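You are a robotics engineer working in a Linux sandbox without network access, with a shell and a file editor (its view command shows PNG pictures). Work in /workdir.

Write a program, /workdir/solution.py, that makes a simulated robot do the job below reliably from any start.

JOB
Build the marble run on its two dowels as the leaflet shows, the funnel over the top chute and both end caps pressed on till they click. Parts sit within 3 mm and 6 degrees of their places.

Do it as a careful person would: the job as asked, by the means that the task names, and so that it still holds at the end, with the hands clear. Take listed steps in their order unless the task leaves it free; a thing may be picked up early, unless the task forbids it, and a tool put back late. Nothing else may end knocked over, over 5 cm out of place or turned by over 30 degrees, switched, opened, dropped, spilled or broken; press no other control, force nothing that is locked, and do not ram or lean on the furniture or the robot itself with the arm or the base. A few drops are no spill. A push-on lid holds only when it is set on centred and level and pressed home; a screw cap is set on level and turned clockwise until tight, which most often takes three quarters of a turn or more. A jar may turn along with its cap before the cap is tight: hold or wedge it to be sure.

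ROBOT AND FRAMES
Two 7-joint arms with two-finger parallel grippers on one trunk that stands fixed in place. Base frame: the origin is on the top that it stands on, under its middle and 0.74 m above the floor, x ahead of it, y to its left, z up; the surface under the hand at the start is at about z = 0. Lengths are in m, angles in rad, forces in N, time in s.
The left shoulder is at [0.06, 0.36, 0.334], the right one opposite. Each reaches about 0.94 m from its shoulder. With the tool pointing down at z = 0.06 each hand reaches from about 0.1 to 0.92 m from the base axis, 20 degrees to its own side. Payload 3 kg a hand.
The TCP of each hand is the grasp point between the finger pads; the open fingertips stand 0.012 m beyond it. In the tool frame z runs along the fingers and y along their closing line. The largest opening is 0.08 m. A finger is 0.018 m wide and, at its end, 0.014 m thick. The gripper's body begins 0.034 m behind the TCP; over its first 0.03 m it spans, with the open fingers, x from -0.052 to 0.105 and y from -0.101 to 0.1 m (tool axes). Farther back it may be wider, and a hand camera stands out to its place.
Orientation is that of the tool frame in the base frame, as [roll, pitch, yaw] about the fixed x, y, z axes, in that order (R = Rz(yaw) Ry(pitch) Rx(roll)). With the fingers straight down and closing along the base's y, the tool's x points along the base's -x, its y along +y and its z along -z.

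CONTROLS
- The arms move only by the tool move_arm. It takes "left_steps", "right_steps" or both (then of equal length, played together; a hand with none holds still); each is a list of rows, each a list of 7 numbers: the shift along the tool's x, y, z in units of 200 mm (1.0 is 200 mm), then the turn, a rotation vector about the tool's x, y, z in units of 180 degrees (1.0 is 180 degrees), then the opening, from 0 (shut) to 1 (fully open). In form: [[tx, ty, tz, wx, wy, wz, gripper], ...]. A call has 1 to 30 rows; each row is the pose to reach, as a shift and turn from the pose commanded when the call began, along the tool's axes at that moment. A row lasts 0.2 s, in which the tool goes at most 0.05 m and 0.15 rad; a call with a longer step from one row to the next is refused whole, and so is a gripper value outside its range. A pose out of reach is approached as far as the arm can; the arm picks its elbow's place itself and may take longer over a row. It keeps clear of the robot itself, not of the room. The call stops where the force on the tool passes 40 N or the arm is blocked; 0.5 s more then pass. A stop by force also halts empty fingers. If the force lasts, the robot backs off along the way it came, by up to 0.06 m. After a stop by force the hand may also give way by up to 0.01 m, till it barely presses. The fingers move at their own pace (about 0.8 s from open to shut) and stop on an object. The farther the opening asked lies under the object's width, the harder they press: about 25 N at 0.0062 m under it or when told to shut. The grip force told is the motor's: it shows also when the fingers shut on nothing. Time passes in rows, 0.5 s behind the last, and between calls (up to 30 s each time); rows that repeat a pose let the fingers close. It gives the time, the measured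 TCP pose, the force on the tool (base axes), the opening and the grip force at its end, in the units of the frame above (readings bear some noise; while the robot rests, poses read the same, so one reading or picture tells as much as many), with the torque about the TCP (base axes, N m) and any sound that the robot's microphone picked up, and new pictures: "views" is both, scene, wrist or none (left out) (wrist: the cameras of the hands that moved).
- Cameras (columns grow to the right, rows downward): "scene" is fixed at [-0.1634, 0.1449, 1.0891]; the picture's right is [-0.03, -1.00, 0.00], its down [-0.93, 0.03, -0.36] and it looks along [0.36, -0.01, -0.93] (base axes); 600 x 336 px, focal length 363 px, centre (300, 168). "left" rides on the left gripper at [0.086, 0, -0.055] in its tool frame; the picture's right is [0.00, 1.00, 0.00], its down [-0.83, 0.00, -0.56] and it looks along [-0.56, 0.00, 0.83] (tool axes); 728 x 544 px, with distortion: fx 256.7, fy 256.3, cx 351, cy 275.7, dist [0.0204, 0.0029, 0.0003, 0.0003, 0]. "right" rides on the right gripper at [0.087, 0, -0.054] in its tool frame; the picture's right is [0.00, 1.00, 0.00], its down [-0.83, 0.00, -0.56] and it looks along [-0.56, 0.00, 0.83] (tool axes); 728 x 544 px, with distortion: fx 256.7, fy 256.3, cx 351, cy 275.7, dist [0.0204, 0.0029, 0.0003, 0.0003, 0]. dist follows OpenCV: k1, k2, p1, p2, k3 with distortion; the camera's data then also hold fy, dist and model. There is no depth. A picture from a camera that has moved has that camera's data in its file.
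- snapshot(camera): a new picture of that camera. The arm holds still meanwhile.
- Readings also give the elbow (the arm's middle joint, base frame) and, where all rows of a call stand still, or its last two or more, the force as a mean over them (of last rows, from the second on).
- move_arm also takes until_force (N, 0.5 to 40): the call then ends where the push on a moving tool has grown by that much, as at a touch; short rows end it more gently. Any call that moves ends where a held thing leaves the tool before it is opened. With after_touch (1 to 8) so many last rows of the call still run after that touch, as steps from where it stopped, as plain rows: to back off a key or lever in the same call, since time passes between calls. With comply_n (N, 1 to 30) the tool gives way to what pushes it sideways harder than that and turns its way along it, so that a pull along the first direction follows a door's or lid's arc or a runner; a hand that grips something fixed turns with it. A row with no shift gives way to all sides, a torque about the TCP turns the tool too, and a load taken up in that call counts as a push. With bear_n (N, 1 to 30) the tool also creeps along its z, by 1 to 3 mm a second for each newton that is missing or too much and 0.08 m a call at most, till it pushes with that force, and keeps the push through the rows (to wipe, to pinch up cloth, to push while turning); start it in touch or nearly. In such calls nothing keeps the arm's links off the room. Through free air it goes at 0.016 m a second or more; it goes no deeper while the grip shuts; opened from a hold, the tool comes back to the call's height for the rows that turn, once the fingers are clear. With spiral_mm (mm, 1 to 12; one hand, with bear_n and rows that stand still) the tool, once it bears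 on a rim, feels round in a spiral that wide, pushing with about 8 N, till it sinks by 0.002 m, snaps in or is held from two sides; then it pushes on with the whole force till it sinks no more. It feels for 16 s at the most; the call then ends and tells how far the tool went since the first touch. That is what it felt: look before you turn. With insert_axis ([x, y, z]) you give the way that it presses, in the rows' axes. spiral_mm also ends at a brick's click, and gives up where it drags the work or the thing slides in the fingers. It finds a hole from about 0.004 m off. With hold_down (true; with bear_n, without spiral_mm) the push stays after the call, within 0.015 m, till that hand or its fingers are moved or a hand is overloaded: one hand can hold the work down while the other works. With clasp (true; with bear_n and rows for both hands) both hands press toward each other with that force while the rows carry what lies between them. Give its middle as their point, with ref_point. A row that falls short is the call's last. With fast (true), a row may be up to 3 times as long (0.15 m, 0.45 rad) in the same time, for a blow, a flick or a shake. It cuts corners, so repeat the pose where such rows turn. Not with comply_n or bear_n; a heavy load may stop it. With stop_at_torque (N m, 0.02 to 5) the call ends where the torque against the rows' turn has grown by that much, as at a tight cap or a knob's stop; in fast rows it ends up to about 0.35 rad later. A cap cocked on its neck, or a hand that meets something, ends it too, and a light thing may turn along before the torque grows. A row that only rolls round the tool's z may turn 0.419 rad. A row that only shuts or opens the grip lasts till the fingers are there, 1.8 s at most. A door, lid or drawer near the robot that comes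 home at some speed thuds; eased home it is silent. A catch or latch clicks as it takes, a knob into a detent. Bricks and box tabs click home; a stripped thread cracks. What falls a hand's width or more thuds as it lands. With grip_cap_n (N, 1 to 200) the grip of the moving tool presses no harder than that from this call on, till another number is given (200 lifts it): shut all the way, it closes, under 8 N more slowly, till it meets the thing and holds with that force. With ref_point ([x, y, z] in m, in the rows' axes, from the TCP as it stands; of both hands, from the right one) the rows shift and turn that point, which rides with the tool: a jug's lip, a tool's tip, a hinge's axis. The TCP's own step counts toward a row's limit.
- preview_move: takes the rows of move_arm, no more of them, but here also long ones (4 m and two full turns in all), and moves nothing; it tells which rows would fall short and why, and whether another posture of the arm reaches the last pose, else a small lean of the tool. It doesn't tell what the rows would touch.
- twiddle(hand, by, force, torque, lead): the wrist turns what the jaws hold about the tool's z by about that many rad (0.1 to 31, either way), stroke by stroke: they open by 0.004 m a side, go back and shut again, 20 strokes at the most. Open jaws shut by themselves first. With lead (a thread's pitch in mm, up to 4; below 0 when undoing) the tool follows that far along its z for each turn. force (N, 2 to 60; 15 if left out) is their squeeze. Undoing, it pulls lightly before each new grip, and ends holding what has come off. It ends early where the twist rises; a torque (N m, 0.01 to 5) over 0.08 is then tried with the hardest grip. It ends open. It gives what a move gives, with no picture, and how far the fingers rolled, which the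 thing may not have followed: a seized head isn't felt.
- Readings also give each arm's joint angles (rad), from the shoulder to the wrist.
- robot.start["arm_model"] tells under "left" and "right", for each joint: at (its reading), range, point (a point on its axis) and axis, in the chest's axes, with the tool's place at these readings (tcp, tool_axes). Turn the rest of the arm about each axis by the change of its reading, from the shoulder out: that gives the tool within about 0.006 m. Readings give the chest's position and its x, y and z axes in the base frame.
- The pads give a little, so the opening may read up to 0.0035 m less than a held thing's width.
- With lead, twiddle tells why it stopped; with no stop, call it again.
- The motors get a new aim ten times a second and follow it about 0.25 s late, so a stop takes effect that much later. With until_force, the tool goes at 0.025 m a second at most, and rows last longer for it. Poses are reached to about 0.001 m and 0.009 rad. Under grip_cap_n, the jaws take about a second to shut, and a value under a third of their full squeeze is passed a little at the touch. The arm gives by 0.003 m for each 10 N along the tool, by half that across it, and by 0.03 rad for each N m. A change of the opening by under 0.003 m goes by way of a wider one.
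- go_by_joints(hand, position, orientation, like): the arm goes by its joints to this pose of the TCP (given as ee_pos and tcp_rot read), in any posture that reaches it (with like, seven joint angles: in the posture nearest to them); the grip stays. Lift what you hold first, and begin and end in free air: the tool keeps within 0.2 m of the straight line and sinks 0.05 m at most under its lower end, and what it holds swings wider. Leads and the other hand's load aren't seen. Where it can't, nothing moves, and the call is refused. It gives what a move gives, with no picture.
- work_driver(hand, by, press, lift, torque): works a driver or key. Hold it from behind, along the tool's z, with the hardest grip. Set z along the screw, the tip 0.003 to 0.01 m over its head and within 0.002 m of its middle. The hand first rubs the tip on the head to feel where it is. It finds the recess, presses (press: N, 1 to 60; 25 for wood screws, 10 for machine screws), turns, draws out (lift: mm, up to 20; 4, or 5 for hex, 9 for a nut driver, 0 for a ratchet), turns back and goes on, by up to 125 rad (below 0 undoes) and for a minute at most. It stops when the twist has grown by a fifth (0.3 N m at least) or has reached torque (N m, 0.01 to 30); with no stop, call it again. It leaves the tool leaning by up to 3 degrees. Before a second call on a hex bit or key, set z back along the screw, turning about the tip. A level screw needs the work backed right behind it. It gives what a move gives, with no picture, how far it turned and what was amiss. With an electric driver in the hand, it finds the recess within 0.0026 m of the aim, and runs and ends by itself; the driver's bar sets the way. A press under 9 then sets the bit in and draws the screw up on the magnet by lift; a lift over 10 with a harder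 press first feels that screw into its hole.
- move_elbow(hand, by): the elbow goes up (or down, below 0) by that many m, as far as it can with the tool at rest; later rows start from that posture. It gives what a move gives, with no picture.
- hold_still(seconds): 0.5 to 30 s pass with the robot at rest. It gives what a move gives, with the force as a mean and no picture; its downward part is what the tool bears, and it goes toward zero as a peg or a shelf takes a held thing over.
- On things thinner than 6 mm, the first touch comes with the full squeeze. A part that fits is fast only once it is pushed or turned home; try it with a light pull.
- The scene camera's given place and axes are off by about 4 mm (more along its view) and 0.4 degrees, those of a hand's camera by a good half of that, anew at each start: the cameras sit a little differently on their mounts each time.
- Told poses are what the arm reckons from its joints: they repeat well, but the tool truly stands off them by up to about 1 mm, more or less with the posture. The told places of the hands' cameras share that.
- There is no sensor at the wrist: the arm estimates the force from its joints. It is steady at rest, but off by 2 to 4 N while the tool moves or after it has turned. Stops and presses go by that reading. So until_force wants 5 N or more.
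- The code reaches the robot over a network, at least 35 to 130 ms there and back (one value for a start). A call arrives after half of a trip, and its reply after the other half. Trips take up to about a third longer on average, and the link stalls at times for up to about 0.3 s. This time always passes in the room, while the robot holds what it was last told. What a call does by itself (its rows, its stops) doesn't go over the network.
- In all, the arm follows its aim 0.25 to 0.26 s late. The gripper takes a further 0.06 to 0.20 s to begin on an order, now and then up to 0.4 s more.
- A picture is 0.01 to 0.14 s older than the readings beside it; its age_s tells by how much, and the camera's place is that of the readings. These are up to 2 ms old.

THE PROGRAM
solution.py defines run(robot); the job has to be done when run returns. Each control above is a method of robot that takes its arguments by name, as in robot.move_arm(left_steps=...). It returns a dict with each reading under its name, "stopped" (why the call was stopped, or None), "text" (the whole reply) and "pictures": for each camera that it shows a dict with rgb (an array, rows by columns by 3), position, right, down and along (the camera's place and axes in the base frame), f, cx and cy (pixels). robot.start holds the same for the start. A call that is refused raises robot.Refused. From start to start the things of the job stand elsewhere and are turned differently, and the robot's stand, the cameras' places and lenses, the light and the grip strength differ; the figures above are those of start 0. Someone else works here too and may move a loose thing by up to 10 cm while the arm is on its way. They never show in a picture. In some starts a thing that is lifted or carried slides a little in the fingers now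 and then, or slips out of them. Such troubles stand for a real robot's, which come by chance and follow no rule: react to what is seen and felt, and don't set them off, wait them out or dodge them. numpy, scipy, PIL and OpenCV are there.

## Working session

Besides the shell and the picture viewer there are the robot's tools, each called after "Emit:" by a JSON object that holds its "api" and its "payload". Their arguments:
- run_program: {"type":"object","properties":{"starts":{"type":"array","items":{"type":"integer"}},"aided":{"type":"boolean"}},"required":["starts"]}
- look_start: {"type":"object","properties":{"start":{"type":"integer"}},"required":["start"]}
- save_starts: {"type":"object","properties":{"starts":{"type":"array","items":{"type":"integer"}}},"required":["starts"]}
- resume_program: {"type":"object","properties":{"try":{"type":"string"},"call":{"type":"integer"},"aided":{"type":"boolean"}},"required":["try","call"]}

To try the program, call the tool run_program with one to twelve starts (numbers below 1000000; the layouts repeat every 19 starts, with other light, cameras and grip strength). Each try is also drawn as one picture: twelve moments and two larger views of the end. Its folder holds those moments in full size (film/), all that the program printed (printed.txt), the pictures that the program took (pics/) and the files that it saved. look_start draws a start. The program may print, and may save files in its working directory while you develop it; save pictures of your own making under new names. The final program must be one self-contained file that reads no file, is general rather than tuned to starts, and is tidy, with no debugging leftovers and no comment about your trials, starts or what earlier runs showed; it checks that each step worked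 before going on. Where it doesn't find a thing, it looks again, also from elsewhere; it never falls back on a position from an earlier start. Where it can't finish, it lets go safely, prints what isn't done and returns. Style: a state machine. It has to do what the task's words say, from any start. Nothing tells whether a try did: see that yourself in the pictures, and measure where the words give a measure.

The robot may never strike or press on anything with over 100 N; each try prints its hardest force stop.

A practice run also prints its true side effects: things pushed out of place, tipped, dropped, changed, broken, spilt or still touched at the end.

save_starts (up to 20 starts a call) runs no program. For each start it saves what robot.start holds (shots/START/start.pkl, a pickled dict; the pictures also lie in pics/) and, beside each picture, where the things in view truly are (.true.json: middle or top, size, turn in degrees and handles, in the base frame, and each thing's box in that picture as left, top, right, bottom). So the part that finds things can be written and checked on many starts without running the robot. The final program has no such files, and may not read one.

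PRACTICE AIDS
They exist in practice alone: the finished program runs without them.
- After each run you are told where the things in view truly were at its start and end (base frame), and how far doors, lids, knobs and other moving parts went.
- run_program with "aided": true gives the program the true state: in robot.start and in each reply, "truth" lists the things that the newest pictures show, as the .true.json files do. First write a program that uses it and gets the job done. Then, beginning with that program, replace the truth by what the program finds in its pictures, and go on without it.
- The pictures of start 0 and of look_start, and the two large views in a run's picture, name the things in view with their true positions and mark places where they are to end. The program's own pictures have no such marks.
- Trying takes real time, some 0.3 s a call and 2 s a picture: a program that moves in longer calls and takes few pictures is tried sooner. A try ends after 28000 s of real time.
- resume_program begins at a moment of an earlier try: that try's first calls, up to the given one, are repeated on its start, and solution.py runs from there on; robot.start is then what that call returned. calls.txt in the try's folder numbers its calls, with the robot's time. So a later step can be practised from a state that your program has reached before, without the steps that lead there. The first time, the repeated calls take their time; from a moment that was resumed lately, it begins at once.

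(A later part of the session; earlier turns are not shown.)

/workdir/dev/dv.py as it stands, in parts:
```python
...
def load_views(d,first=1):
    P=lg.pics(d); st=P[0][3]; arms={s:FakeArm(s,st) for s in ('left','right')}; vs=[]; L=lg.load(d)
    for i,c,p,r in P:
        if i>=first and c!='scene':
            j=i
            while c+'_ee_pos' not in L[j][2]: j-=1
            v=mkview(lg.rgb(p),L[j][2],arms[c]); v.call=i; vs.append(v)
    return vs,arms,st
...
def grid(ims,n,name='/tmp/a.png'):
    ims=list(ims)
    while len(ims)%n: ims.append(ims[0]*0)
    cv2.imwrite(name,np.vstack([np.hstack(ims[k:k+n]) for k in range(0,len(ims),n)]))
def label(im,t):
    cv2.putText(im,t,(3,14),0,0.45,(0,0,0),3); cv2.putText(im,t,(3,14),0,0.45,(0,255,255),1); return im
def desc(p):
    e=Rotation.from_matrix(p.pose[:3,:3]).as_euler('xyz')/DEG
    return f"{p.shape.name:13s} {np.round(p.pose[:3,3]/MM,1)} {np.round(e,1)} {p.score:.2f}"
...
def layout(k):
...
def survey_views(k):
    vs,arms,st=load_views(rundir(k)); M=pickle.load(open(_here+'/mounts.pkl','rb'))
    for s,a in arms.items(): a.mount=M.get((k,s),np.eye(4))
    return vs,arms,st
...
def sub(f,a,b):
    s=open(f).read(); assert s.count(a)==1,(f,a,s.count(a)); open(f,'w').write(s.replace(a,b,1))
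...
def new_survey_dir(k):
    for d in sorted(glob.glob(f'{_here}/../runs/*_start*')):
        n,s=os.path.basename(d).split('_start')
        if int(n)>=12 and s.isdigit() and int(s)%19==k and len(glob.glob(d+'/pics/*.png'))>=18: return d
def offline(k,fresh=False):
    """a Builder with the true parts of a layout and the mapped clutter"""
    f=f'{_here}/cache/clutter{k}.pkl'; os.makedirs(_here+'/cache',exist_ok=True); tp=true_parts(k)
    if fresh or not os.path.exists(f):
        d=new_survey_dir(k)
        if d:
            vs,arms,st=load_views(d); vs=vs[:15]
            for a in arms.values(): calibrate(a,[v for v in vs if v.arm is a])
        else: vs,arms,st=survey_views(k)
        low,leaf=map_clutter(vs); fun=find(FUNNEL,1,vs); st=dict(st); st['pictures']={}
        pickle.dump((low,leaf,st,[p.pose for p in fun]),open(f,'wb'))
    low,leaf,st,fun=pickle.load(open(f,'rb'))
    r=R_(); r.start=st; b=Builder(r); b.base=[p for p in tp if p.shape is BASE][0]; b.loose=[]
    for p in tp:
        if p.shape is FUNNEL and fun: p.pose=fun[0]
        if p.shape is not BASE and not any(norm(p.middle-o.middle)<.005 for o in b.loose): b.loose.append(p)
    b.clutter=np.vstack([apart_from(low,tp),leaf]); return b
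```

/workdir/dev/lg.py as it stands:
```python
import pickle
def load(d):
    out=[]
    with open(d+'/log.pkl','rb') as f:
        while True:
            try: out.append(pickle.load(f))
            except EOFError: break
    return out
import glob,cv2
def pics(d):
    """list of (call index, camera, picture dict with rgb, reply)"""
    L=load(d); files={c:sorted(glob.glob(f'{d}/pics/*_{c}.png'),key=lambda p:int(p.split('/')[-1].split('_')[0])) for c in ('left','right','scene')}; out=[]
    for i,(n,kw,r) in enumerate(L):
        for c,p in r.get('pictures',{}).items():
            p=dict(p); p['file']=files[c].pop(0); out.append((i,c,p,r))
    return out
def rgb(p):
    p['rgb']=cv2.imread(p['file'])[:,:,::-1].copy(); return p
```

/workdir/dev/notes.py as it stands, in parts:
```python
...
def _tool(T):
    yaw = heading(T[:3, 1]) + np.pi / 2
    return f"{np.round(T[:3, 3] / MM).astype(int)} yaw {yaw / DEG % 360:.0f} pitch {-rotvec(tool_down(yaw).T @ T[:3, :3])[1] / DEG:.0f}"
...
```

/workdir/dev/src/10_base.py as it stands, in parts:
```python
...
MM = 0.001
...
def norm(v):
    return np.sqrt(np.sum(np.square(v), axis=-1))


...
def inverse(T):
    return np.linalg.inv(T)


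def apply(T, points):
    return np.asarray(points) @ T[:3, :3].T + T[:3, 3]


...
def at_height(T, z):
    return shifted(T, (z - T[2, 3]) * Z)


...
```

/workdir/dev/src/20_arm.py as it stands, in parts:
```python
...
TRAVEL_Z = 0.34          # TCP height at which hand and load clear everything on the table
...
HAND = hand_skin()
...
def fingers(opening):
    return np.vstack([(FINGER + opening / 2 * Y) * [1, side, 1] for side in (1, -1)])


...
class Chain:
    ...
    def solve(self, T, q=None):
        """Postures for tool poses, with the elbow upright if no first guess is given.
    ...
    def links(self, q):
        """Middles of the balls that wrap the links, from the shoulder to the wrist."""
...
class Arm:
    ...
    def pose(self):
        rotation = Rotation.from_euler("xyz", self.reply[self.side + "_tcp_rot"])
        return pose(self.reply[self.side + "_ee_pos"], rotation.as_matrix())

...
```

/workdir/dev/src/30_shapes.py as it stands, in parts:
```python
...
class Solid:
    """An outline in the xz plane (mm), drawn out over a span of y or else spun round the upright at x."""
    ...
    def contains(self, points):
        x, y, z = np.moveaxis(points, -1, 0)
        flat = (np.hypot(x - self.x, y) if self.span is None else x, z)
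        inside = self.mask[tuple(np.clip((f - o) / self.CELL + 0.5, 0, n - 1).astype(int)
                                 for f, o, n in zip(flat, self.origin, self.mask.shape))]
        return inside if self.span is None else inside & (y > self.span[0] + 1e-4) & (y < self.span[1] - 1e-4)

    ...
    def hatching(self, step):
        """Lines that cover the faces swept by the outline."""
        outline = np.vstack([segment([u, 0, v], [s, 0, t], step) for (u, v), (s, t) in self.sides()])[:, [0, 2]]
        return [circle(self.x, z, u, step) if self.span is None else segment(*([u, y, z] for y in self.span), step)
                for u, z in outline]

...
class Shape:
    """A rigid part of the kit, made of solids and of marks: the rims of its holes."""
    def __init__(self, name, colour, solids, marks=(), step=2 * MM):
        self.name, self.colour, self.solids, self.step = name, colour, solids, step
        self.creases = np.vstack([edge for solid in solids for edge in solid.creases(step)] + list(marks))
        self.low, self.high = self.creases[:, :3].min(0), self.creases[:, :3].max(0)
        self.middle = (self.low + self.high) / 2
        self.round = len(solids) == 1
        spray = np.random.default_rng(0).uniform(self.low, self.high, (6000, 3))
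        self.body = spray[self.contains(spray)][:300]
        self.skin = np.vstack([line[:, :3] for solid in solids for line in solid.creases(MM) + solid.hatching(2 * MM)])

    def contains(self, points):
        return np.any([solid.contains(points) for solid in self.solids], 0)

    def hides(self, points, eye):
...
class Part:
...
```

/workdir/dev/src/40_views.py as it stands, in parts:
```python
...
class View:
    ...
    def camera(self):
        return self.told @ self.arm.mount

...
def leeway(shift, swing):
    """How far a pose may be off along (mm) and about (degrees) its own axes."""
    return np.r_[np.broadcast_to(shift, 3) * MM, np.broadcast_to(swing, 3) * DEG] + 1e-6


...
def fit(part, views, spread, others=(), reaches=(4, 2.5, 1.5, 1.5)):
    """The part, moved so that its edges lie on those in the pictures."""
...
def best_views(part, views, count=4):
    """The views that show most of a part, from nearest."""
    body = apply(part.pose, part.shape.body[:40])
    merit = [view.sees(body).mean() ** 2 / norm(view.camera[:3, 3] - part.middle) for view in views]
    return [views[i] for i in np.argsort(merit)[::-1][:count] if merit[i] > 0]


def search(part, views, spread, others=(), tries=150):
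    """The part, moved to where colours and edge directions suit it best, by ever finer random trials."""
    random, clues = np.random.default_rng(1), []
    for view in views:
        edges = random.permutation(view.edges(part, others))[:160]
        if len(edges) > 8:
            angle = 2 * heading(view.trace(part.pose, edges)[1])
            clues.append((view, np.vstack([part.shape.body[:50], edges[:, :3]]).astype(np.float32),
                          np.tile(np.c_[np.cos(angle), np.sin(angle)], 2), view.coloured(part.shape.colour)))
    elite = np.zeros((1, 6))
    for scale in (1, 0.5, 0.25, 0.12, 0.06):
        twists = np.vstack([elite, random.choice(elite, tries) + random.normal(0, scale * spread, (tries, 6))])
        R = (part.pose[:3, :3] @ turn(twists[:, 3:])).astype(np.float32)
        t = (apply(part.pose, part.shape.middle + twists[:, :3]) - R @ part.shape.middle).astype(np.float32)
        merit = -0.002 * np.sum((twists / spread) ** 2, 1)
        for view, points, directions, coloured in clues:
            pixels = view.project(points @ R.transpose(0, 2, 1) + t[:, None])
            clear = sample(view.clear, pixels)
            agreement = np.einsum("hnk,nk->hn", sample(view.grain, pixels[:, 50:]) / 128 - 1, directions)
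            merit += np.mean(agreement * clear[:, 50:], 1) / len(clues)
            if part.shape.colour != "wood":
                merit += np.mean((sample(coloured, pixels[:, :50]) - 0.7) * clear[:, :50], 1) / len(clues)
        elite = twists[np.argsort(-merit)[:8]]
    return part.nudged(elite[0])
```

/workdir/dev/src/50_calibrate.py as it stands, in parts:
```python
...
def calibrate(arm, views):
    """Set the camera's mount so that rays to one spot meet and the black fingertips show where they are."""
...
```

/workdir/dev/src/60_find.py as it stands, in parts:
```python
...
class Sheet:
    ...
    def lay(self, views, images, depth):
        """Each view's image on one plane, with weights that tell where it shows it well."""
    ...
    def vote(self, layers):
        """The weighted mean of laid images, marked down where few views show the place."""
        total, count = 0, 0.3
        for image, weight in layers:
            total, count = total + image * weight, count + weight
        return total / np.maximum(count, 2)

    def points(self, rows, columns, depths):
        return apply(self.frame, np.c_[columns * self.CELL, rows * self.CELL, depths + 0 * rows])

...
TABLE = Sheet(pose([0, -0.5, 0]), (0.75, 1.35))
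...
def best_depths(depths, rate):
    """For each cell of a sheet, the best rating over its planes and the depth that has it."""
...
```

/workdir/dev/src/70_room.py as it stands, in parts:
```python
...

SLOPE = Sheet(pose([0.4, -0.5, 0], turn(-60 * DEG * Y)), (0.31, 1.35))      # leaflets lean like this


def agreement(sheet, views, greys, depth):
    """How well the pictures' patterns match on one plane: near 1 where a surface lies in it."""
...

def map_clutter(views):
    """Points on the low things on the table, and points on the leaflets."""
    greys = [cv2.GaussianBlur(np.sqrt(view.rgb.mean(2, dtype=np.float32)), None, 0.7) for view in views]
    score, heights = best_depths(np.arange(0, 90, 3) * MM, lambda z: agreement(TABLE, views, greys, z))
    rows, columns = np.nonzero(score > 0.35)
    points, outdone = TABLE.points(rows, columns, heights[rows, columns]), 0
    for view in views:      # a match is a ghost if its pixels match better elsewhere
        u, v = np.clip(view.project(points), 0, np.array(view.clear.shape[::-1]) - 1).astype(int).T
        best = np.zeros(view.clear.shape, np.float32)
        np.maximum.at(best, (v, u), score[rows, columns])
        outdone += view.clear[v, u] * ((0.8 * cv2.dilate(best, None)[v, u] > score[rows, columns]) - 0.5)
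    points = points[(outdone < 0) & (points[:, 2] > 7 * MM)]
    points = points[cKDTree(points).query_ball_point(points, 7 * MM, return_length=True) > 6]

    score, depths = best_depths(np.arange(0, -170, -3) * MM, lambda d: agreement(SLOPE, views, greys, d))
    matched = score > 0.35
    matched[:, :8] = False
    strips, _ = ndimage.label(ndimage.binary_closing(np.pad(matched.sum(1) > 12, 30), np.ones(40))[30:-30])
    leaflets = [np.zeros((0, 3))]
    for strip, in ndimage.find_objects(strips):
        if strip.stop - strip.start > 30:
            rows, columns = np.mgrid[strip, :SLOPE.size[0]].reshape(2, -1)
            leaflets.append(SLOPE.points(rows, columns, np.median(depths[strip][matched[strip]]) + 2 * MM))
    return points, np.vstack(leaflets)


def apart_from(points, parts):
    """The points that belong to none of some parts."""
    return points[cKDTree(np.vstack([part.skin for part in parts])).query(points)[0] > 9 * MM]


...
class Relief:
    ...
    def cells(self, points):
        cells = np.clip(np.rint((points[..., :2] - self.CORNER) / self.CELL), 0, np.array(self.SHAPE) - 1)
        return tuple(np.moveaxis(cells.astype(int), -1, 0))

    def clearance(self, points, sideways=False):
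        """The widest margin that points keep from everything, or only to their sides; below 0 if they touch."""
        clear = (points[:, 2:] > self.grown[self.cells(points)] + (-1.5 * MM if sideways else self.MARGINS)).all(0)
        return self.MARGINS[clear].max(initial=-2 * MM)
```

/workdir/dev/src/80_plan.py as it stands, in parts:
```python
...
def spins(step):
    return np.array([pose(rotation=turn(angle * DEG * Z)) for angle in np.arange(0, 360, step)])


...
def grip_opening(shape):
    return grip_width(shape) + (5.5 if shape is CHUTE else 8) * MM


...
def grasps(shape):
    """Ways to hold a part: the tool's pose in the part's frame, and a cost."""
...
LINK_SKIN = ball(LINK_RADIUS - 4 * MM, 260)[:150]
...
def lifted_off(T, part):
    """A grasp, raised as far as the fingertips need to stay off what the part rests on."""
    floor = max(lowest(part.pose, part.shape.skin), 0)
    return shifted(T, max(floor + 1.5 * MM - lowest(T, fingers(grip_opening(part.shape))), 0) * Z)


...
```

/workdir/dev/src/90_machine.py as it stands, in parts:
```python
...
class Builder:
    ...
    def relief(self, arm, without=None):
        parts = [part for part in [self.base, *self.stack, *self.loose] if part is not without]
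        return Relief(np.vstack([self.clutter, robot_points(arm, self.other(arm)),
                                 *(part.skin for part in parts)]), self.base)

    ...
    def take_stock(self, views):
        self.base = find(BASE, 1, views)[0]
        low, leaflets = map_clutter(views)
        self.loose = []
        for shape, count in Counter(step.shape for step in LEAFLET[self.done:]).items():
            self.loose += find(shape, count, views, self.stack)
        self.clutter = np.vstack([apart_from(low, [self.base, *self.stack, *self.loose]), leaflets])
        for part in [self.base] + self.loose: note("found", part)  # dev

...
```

```bash
cd /workdir/dev; cat > t12.py <<'E'
# t12.py k step relx rely : why a pick fails
from dv import *
import sys
ims=[]
for arg in sys.argv[1:]:
  k,i,x,y=map(int,arg.split(',')); b=offline(k); b.done=i; P=b.base.middle*[1,1,0]+np.array([x,y,0])*MM
  part=min(b.loose,key=lambda p:norm((p.middle-P)[:2])); s=part.shape; op=grip_opening(s); print(k,desc(part))
  alike=[Part(s,part.pose@sp) for sp in spins(10 if s.round else 360)]; R=[]
  rels=[b.relief(a,part) for a in b.arms]; rel=rels[0]
  for G,c in grasps(s):
    for one in alike:
        T=one.pose@G
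        if T[2,2]>-.45 or abs(T[2,1])>.4: continue
        T=lifted_off(T,one); h=rel.clearance(apply(T,HAND)); f=rel.clearance(apply(T,fingers(op)),True); R.append((min(h,f+.002)*100+h+f,h,f,T))
  R.sort(key=lambda r:-r[0])
  for _,h,f,T in R[:5]:
    o=f'   {_tool(T)} h{h*1000:.0f} f{f*1000:.0f}'
    for arm,rel in zip(b.arms,rels):
        o+=' '+arm.side[0]
        for U in (T,at_height(T,TRAVEL_Z)):
            q,ok=arm.chain.solve(U[None]); l=rel.clearance((arm.chain.links(q)[0,-7:,None]+LINK_SKIN).reshape(-1,3)); o+=f' {l*1000:.0f}' if ok[0] else ' X'
    print(o)
  H=rel.grown[:,:,0]; im=cv2.applyColorMap(np.clip(H*2000+10,0,255).astype(np.uint8),cv2.COLORMAP_TURBO); im[H==0]=0
  im[rel.cells(part.skin)]=255
  if R:
    pts=apply(R[0][3],np.vstack([HAND,fingers(op)])); c=rel.cells(pts); im[c]=im[c]*.6+70; bad=pts[:,2]<H[c]+.002; im[rel.cells(pts[bad])]=(255,0,255)
  u,v=rel.cells(part.middle); im=np.pad(im,((80,80),(80,80),(0,0)))[u:u+160,v:v+160][::-1,::-1]
  ims.append(label(cv2.resize(im,None,fx=2.4,fy=2.4,interpolation=0),arg))
grid(ims,min(4,len(ims)))
E
python t12.py 0,0,-271,-108 0,5,232,-246 1,2,195,-261 2,11,103,-28 5,2,112,-300 13,10,-65,-273 17,0,124,61 1,3,15,179
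```

```text
0 cup           [ 94. -13.  -0.] [  0.   0. 116.] 0.00Traceback (most recent call last):
  File "/workdir/dev/t12.py", line 17, in <module>
    o=f'   {_tool(T)} h{h*1000:.0f} f{f*1000:.0f}'
            ^^^^^
NameError: name '_tool' is not defined. Did you mean: 'bool'?
```

View /tmp/a.png

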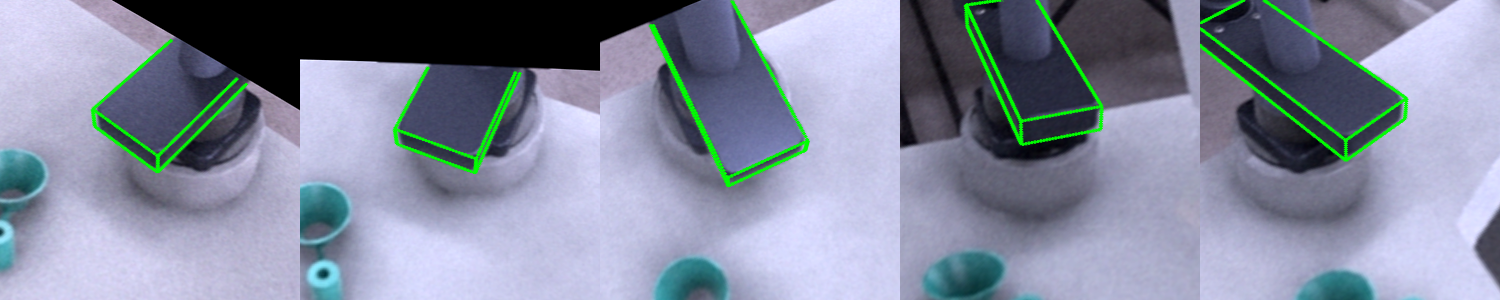

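```bash
cd /workdir/dev; sed -i 's/_tool(/tool_text(/g' notes.py dv.py t12.py; python t12.py 0,0,-271,-108 0,5,232,-246 1,2,195,-261 2,11,103,-28 5,2,112,-300 13,10,-65,-273 17,0,124,61 1,3,15,179
```

```text
0 cup           [ 94. -13.  -0.] [  0.   0. 116.] 0.00
   [ 96 -13  18] yaw 176 pitch -45 h6 f2 l 28 28 r 28 28
   [ 96 -13  18] yaw 166 pitch -37 h2 f2 l 28 28 r 28 28
   [ 96 -13  18] yaw 176 pitch -37 h2 f2 l 28 28 r 28 28
   [ 96 -14  18] yaw 156 pitch -37 h2 f0 l 28 28 r 28 28
   [ 96 -14  18] yaw 156 pitch -45 h2 f0 l 28 28 r 28 28
0 long spacer   [ 598. -151.   -0.] [   0.    0. -106.] 0.00
   [ 598 -151   58] yaw 254 pitch 0 h-2 f-2 l 10 28 r 14 28
   [ 598 -151   58] yaw 264 pitch -0 h-2 f-2 l 14 28 r 14 28
   [ 598 -151   58] yaw 274 pitch 0 h-2 f-2 l 6 28 r 14 28
   [ 598 -151   58] yaw 284 pitch -0 h-2 f-2 l 10 28 r 14 28
   [ 598 -151   58] yaw 294 pitch 0 h-2 f-2 l 10 28 r 14 28
1 short spacer  [ 550.9 -223.9    9. ] [-41.  90.   0.] 0.00
   [ 562 -214   16] yaw 41 pitch 61 h-2 f-2 l X -2 r -2 -2
   [ 562 -214   20] yaw 41 pitch 61 h-2 f-2 l X X r -2 -2
   [ 562 -214   24] yaw 41 pitch 60 h-2 f-2 l X X r -2 -2
   [ 562 -214   24] yaw 41 pitch 60 h-2 f-2 l -2 14 r -2 6
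   [ 562 -214   20] yaw 41 pitch 61 h-2 f-2 l -2 6 r -2 -2
2 end cap       [469.   16.    0.5] [   0.    0. -172.] 0.00
   [469  16  15] yaw 338 pitch -7 h4 f2 l -2 28 r -2 28
   [469  16  15] yaw 348 pitch -7 h2 f2 l -2 28 r -2 28
   [469  16  16] yaw 348 pitch -14 h2 f2 l -2 28 r -2 28
   [469  16  14] yaw 38 pitch -0 h0 f14 l -2 28 r -2 28
   [469  16  16] yaw 208 pitch -14 h0 f6 l 0 28 r -2 28
5 short spacer  [ 478. -305.    0.] [ 0.  0. 81.] 0.00
   [ 478 -305   17] yaw 231 pitch -29 h14 f-2 l 28 28 r 28 28
   [ 478 -305   16] yaw 231 pitch -21 h10 f-2 l 28 28 r 28 28
   [ 478 -305   17] yaw 241 pitch -29 h10 f-2 l 28 28 r 28 28
   [ 478 -305   15] yaw 231 pitch -14 h6 f-2 l 28 28 r 28 28
   [ 478 -305   16] yaw 221 pitch -21 h6 f-2 l 28 X r 28 28
13 funnel        [ 281.5 -256.5    1.5] [ 0.6  8.6 57. ] 0.00
   [ 283 -254   22] yaw 87 pitch -3 h-2 f14 l 28 28 r 28 28
   [ 283 -254   22] yaw 87 pitch 7 h-2 f14 l 28 28 r 28 28
   [ 283 -254   22] yaw 267 pitch -7 h-2 f14 l 28 28 r 28 28
   [ 283 -254   22] yaw 267 pitch 8 h-2 f14 l 20 20 r 28 28
   [ 283 -254   22] yaw 72 pitch 8 h-2 f10 l 28 28 r 28 28
17 cup           [489. 106.  -0.] [ 0.  0. -9.] 0.00
   [491 107  18] yaw 201 pitch 7 h6 f14 l -2 28 r 20 28
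   [491 106  18] yaw 191 pitch 0 h4 f14 l -2 28 r 6 28
   [491 106  18] yaw 191 pitch 7 h4 f14 l -2 28 r 20 28
   [491 107  18] yaw 201 pitch 14 h4 f10 l -2 28 r 28 28
   [487 105  18] yaw 21 pitch -14 h2 f14 l -2 28 r 20 28
1 chute         [490. 224.  36.] [   0.    0. -180.] 0.00
   [420 224  43] yaw 180 pitch -0 h14 f2 l 4 28 r -2 28
   [385 224  38] yaw 180 pitch -10 h0 f2 l -2 28 r -2 28
   [390 224  39] yaw 0 pitch -20 h-2 f2 l 28 28 r -2 28
   [390 224  39] yaw 0 pitch -25 h-2 f2 l X 28 r -2 28
   [398 224  40] yaw 0 pitch -25 h-2 f2 l X 28 r -2 28<sys>:0: UserWarning: Gimbal lock detected. Setting third angle to zero since it is not possible to uniquely determine all angles.
```

View /tmp/a.png

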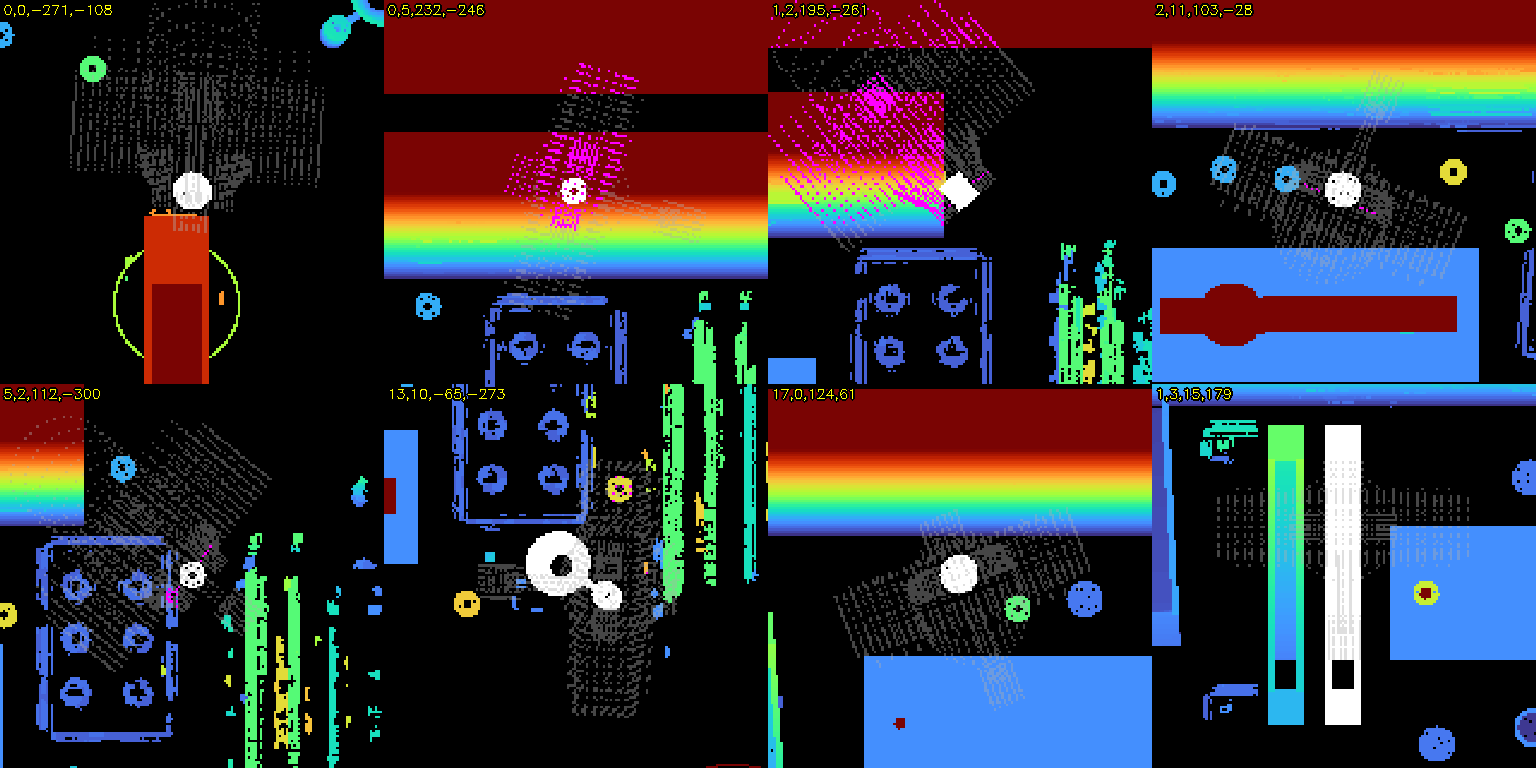

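```bash
cd /workdir/dev; grep -h -E 'leaflet' all_layouts.txt | cut -c1-100; python - <<'E'
from dv import *
names=Counter()
for k in range(19):
    for t in layout(k):
        names[t['name'],tuple(t['size'])]+=1
        if 'leaflet' in t['name'] and 'marble' not in t['name']: print(k,t['name'],t['centre'],t['yaw'],t['size'])
print(names)
vs,arms,st=load_views('../runs/012_start19')
print([ (i,np.round(v.camera[:3,3],2).tolist()) for i,v in enumerate(vs)])
grid([vs[i].rgb[:,:,::-1] for i in (12,13,7,10)],2)
E
```

```text
   marble run leaflet [0.629, 0.095, 0.133] -90.0 0 [0.42, 0.193, 0.265]
   marble run leaflet [0.622, 0.095, 0.133] -90.0 0 [0.42, 0.193, 0.265]
   marble run leaflet [0.623, 0.051, 0.133] -91.0 0 
   marble run leaflet [0.629, 0.345, 0.133] -90.0 0 
   marble run leaflet [0.629, 0.045, 0.133] -90.0 0 
   marble run leaflet [0.621, 0.006, 0.133] -90.0 0 
   marble run leaflet [0.619, 0.051, 0.133] -90.0 0 
   marble run leaflet [0.629, 0.045, 0.133] -90.0 0 
   marble run leaflet [0.629, 0.045, 0.133] -90.0 0 
   marble run leaflet [0.579, 0.095, 0.133] -90.0 0 
   marble run leaflet [0.629, 0.045, 0.133] -90.0 0 
   marble run leaflet [0.629, 0.345, 0.133] -90.0 0 
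   marble run leaflet [0.624, 0.058, 0.133] -89.0 0 
   marble run leaflet [0.625, 0.057, 0.133] -90.0 0 
   marble run leaflet [0.629, -0.005, 0.133] -90.0 0 
   marble run leaflet [0.629, 0.045, 0.133] -90.0 0 
   marble run leaflet [0.629, 0.245, 0.133] -90.0 0 
   marble run leaflet [0.626, 0.045, 0.133] -90.0 0 
   marble run leaflet [0.629, 0.045, 0.133] -90.0 0 
3 peg soccer leaflet [0.629, -0.305, 0.133] -90.0 [0.42, 0.193, 0.265]
16 peg soccer leaflet [0.629, -0.405, 0.133] -90.0 [0.42, 0.193, 0.265]
Counter({('short spacer', (0.02, 0.02, 0.024)): 57, ('marble chute', (0.246, 0.028, 0.044)): 57, ('long spacer', (0.02, 0.02, 0.072)): 38, ('red end cap', (0.028, 0.028, 0.013)): 38, ('long rail', (0.3, 0.006, 0.043)): 37, ('catch cup', (0.03, 0.03, 0.018)): 19, ('medium spacer', (0.02, 0.02, 0.048)): 19, ('marble funnel', (0.082, 0.052, 0.038)): 19, ('marble run leaflet', (0.42, 0.193, 0.265)): 19, ('marble run base', (0.28, 0.11, 0.246)): 19, ('chute rest', (0.13, 0.26, 0.044)): 19, ('spacer rack', (0.104, 0.28, 0.029)): 18, ('soccer pitch', (0.3, 0.2, 0.018)): 16, ('end rail', (0.2, 0.006, 0.032)): 9, ('peg soccer leaflet', (0.42, 0.193, 0.265)): 2, ('team stand', (0.09, 0.3, 0.016)): 2, ('white goal', (0.01, 0.068, 0.072)): 1, ('red peg player', (0.018, 0.018, 0.054)): 1})
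[(0, [0.25, 0.64, 0.43]), (1, [0.4, 0.63, 0.42]), (2, [0.31, 0.5, 0.43]), (3, [0.42, 0.41, 0.42]), (4, [0.43, 0.26, 0.41]), (5, [0.4, 0.36, 0.4]), (6, [0.24, 0.16, 0.43]), (7, [0.41, 0.05, 0.42]), (8, [0.24, 0.08, 0.43]), (9, [0.16, -0.05, 0.42]), (10, [0.47, -0.13, 0.41]), (11, [0.29, -0.23, 0.43]), (12, [0.39, -0.17, 0.43]), (13, [0.43, -0.38, 0.41]), (14, [0.32, -0.35, 0.42])]
```

View /tmp/a.png

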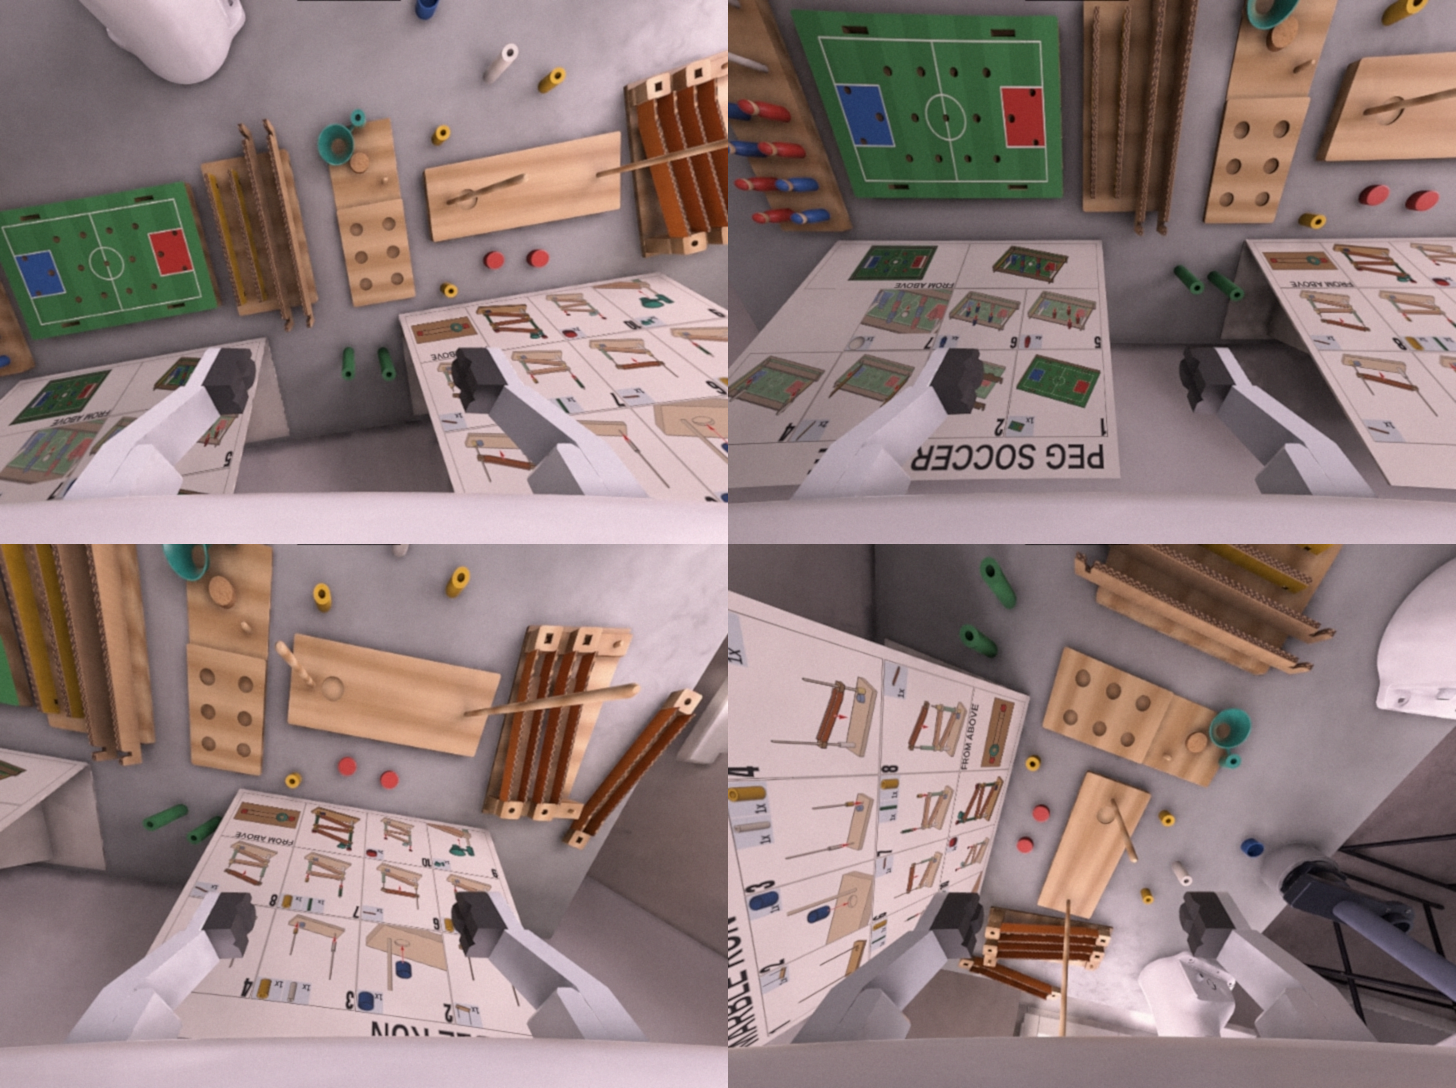

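```bash
cd /workdir/dev; python - <<'E'
from dv import sub
s=open('src/70_room.py').read()
a=s.index("    points = points[cKDTree(points).query_ball_point"); b=s.index("def apart_from")
s=s[:a]+'''    return points[cKDTree(points).query_ball_point(points, 7 * MM, return_length=True) > 6]


def find_boards(views):
    """The boards that bear the leaflets: stretches of pattern on a leaning plane."""
    score, depths = matching_depths(SLOPE, views, np.arange(0, -170, -3) * MM)
    matched, boards = score > 0.35, []
    matched[:, :8] = False
    half = int(BOARD.high[1] / SLOPE.CELL)
    for _ in range(2):
        cover = ndimage.uniform_filter1d(np.clip(matched.sum(1) - 6.0, 0, 20), 2 * half, mode="constant")
        if cover.max() > 4:
            row = int(np.median(np.flatnonzero((cover > cover.max() - 0.2)
                                               & (np.abs(np.arange(len(cover)) - cover.argmax()) < half))))
            rows = slice(max(row - half, 0), row + half)
            top, foot = SLOPE.points(np.array([row, row]), np.array([1, 0]), np.median(depths[rows][matched[rows]]))
            board = Part(BOARD, pose(foot - (top - foot) * foot[2] / (top - foot)[2]))
            board = search(board, best_views(board, views, 8), leeway((3, 12, 0), (0, 0, 1)))
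            boards.append(fit(board, best_views(board, views, 8), leeway((3, 3, 0), (0, 0, 1))))
            matched[rows] = False
    return boards


'''+s[b:]
a=s.index("def map_clutter"); b=s.index("    rows, columns = np.nonzero(score > 0.35)")
s=s[:a]+'''def matching_depths(sheet, views, depths):
    greys = [cv2.GaussianBlur(np.sqrt(view.rgb.mean(2, dtype=np.float32)), None, 0.7) for view in views]
    return best_depths(depths, lambda depth: agreement(sheet, views, greys, depth))


def map_clutter(views):
    """Points on the low things on the table."""
    score, heights = matching_depths(TABLE, views, np.arange(0, 90, 3) * MM)
'''+s[b:]
s=s.replace("# leaflets lean like this\n",'''# leaflets lean like this
BOARD = Shape("board", "white", [Solid([(0, 0), (0.4, 0), (153.4, 265), (153, 265)], (-210, 210))], step=10 * MM)
''')
open('src/70_room.py','w').write(s)
sub('src/30_shapes.py',"""        spray = np.random.default_rng(0).uniform(self.low, self.high, (6000, 3))
        self.body = spray[self.contains(spray)][:300]
""","")
sub('src/30_shapes.py',"""solid.hatching(2 * MM)])
""","""solid.hatching(2 * MM)])
        random = np.random.default_rng(0)
        spray = random.uniform(self.low, self.high, (6000, 3))
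        self.body = np.vstack([spray[self.contains(spray)], random.choice(self.skin, 300)])[:300]
""")
sub('src/40_views.py','''            if part.shape.colour != "wood":''','''            if part.shape.colour != "wood":''')
sub('src/70_room.py','Shape("board", "white"','Shape("board", "wood"')
sub('src/90_machine.py',"        low, leaflets = map_clutter(views)\n","")
sub('src/90_machine.py',"np.vstack([apart_from(low, [self.base, *self.stack, *self.loose]), leaflets])","""np.vstack([apart_from(map_clutter(views), [self.base, *self.stack, *self.loose]),
                                  *(board.skin for board in find_boards(views))])""")
s=open('dv.py').read()
s=s.replace("""        d=new_survey_dir(k)
        if d:
            vs,arms,st=load_views(d); vs=vs[:15]
            for a in arms.values(): calibrate(a,[v for v in vs if v.arm is a])
        else: vs,arms,st=survey_views(k)
        low,leaf=map_clutter(vs);""","""        vs,arms,st=any_survey(k)
        low=map_clutter(vs); leaf=np.vstack([x.skin for x in find_boards(vs)]);""")
s+='''def dir_survey(d):
    vs,arms,st=load_views(d); f=d+'/mounts.pkl'
    if not os.path.exists(f):
        for a in arms.values(): calibrate(a,[v for v in vs[:15] if v.arm is a])
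        pickle.dump({s:a.mount for s,a in arms.items()},open(f,'wb'))
    for s,m in pickle.load(open(f,'rb')).items(): arms[s].mount=m
    return vs,arms,st
def any_survey(k):
    d=new_survey_dir(k)
    if not d: return survey_views(k)
    vs,arms,st=dir_survey(d); return vs[:15],arms,st
'''
open('dv.py','w').write(s)
E
cat > t15.py <<'E'
from dv import *
import sys
for k in map(int,sys.argv[1:]):
    vs,arms,st=any_survey(k); t=time.time(); B=find_boards(vs); T=[x for x in layout(k) if 'leaflet' in x['name']]
    print(k,[(round(x['centre'][0]*1000-96.5),round(x['centre'][1]*1000),x['yaw']+90) for x in T],' | '.join(desc(b)[13:] for b in B),f'{time.time()-t:.1f}',flush=True)
E
export OMP_NUM_THREADS=1 OPENBLAS_NUM_THREADS=1; (python t15.py 0 1 2 3 4 5 6 7 8 > /tmp/o1 2>&1 &  python t15.py 10 12 13 14 15 16 17 18 9 > /tmp/o2 2>&1; wait); cat /tmp/o1 /tmp/o2
```

```text
0 [(532, 95, 0.0)]  [533.   94.9  -0. ] [ 0.  0. -0.] 0.67 |  [ 531.9 -326.7    0. ] [-0.  -0.   0.7] 0.47 2.3
1 [(526, 95, 0.0)]  [526.7  96.8   0. ] [ 0. -0.  0.] 0.59 1.5
2 [(526, 51, -1.0)]  [528.3  53.    0. ] [-0.   0.  -0.9] 0.68 |  [ 530.5 -370.1    0. ] [-0.   0.   1.9] 0.33 2.4
3 [(532, 345, 0.0), (532, -305, 0.0)]  [534.3 265.7   0. ] [-0.   0.   0.1] 0.38 |  [ 533.6 -250.2    0. ] [-0.  -0.  -0.1] 0.40 1.6
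4 [(532, 45, 0.0)]  [533.3  44.7  -0. ] [-0.  0.  0.] 0.65 |  [ 532.9 -376.5   -0. ] [0.  0.  0.8] 0.46 2.1
5 [(524, 6, 0.0)]  [524.8   6.2   0. ] [0.  0.  0.5] 0.62 1.4
6 [(522, 52, 0.0)]  [523.8  52.8   0. ] [ 0.   0.  -0.2] 0.64 1.5
7 [(532, 45, 0.0)]  [532.9  45.2  -0. ] [ 0.  -0.   0.3] 0.63 1.8
8 [(532, 45, 0.0)]  [532.7  45.5   0. ] [ 0.  -0.   0.2] 0.65 1.8
10 [(532, 45, 0.0)]  [532.1  45.   -0. ] [-0.  -0.   0.2] 0.68 1.9
12 [(528, 58, 1.0)]  [527.7  57.   -0. ] [-0.  0.  1.] 0.59 1.9
13 [(528, 57, 0.0)]  [528.2  58.5   0. ] [-0.   0.   0.1] 0.55 1.8
14 [(532, -5, 0.0)]  [532.9  -5.   -0. ] [ 0.  -0.   0.1] 0.65 1.9
15 [(532, 45, 0.0)]  [532.4  45.1  -0. ] [-0.  -0.   0.5] 0.63 1.7
16 [(532, 245, 0.0), (532, -405, 0.0)]  [533.2 245.2   0. ] [0. 0. 0.] 0.62 |  [ 532.  -175.9   -0. ] [-0.   0.   0.7] 0.45 1.8
17 [(530, 45, 0.0)]  [530.5  46.3  -0. ] [-0.  -0.  -0.4] 0.64 1.7
18 [(532, 45, 0.0)]  [533.3  46.1  -0. ] [-0.   0.   0.4] 0.67 1.6
9 [(482, 95, 0.0)]  [482.5  23.9   0. ] [-0.  -0.   0.1] 0.35 0.9
```

```bash
cd /workdir/dev; python - <<'E'
s=open('src/70_room.py').read()
a=s.index("    half = int(BOARD"); b=s.index("def apart_from")
s=s[:a]+'''    rows, half = np.arange(len(matched)), int(BOARD.high[1] / SLOPE.CELL)
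    for _ in range(2):
        cover = ndimage.uniform_filter1d(np.clip(matched.sum(1) - 6.0, 0, 20), 2 * half, mode="constant")
        if cover.max() < 1.5:
            break
        near = np.abs(rows - cover.argmax()) <= half
        depth, fits = np.median(depths[near][matched[near]]), []
        middles = rows[(np.abs(rows - cover.argmax()) < 2 * half) & (cover > cover.max() - 0.2)]
        for foot in SLOPE.points(middles[[0, len(middles) // 2, -1]], np.zeros(3), depth):
            board = Part(BOARD, pose(foot - SLOPE.frame[:3, 0] * foot[2] / SLOPE.frame[2, 0]))
            board = search(board, best_views(board, views, 8), leeway((3, 12, 0), (0, 0, 0.5)))
            fits.append(fit(board, best_views(board, views, 8), leeway((3, 3, 0), (0, 0, 1))))
        boards.append(max(fits, key=lambda board: board.score))
        matched[near] = False
    return boards


'''+s[b:]
open('src/70_room.py','w').write(s)
E
export OMP_NUM_THREADS=1 OPENBLAS_NUM_THREADS=1; (python t15.py 0 1 2 3 4 5 > /tmp/o1 2>&1 &  python t15.py 10 12 16 9 > /tmp/o2 2>&1; wait); cat /tmp/o1 /tmp/o2
```

```text
0 [(532, 95, 0.0)]  [533.   94.9  -0. ] [ 0. -0. -0.] 0.67 |  [ 531.9 -326.6   -0. ] [0.  0.  0.7] 0.47 2.9
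1 [(526, 95, 0.0)]  [526.7  96.8  -0. ] [ 0. -0.  0.] 0.60 |  [527.5 205.1   0. ] [ 0.  -0.  -0.4] 0.50 2.1
2 [(526, 51, -1.0)]  [528.3  53.    0. ] [-0.   0.  -0.9] 0.68 |  [ 530.7 -259.6   -0. ] [-0.   0.   1.4] 0.36 3.0
3 [(532, 345, 0.0), (532, -305, 0.0)]  [534.3 307.5   0. ] [-0.  0.  0.] 0.43 |  [ 533.5 -305.     0. ] [-0.   0.   0.5] 0.63 2.6
4 [(532, 45, 0.0)]  [533.3  44.7   0. ] [-0.  0.  0.] 0.65 |  [ 532.9 -376.5    0. ] [0.  0.  0.8] 0.46 2.9
5 [(524, 6, 0.0)]  [524.8   6.2  -0. ] [ 0.  -0.   0.5] 0.62 |  [524.2 114.    0. ] [-0.   0.   0.3] 0.40 2.0
10 [(532, 45, 0.0)]  [532.1  45.    0. ] [-0.   0.   0.2] 0.68 |  [532.3 153.1   0. ] [-0.  0. -0.] 0.46 2.7
12 [(528, 58, 1.0)]  [527.7  57.   -0. ] [-0.  0.  1.] 0.59 |  [527.5  87.3   0. ] [0.  0.  0.9] 0.43 2.0
16 [(532, 245, 0.0), (532, -405, 0.0)]  [533.2 245.2   0. ] [-0. -0.  0.] 0.62 |  [ 532.  -175.9    0. ] [-0.  -0.   0.7] 0.45 2.1
9 [(482, 95, 0.0)]  [482.4  97.2   0. ] [-0.   0.   0.4] 0.60 1.0
```

```bash
cd /workdir/dev; cat > t13.py <<'E'
from dv import *
ims=[]
for k in (0,2,4):
    vs,arms,st=any_survey(k); B=find_boards(vs)[0]
    d=apply(inverse(SLOPE.frame),B.pose[:3,3])[2]
    score,depths=matching_depths(SLOPE,vs,d+np.arange(-9,10,3)*MM)
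    rgb=np.dstack([SLOPE.vote(SLOPE.lay(vs,[v.rgb[...,c].astype(np.float32) for v in vs],d)) for c in (2,1,0)])
    ims+=[rgb.astype(np.uint8).transpose(1,0,2)[::-1,::-1],np.dstack([np.clip(score*400,0,255).astype(np.uint8)]*3).transpose(1,0,2)[::-1,::-1]]
grid(ims,2)
E
python t13.py
```

```text
(no output)
```

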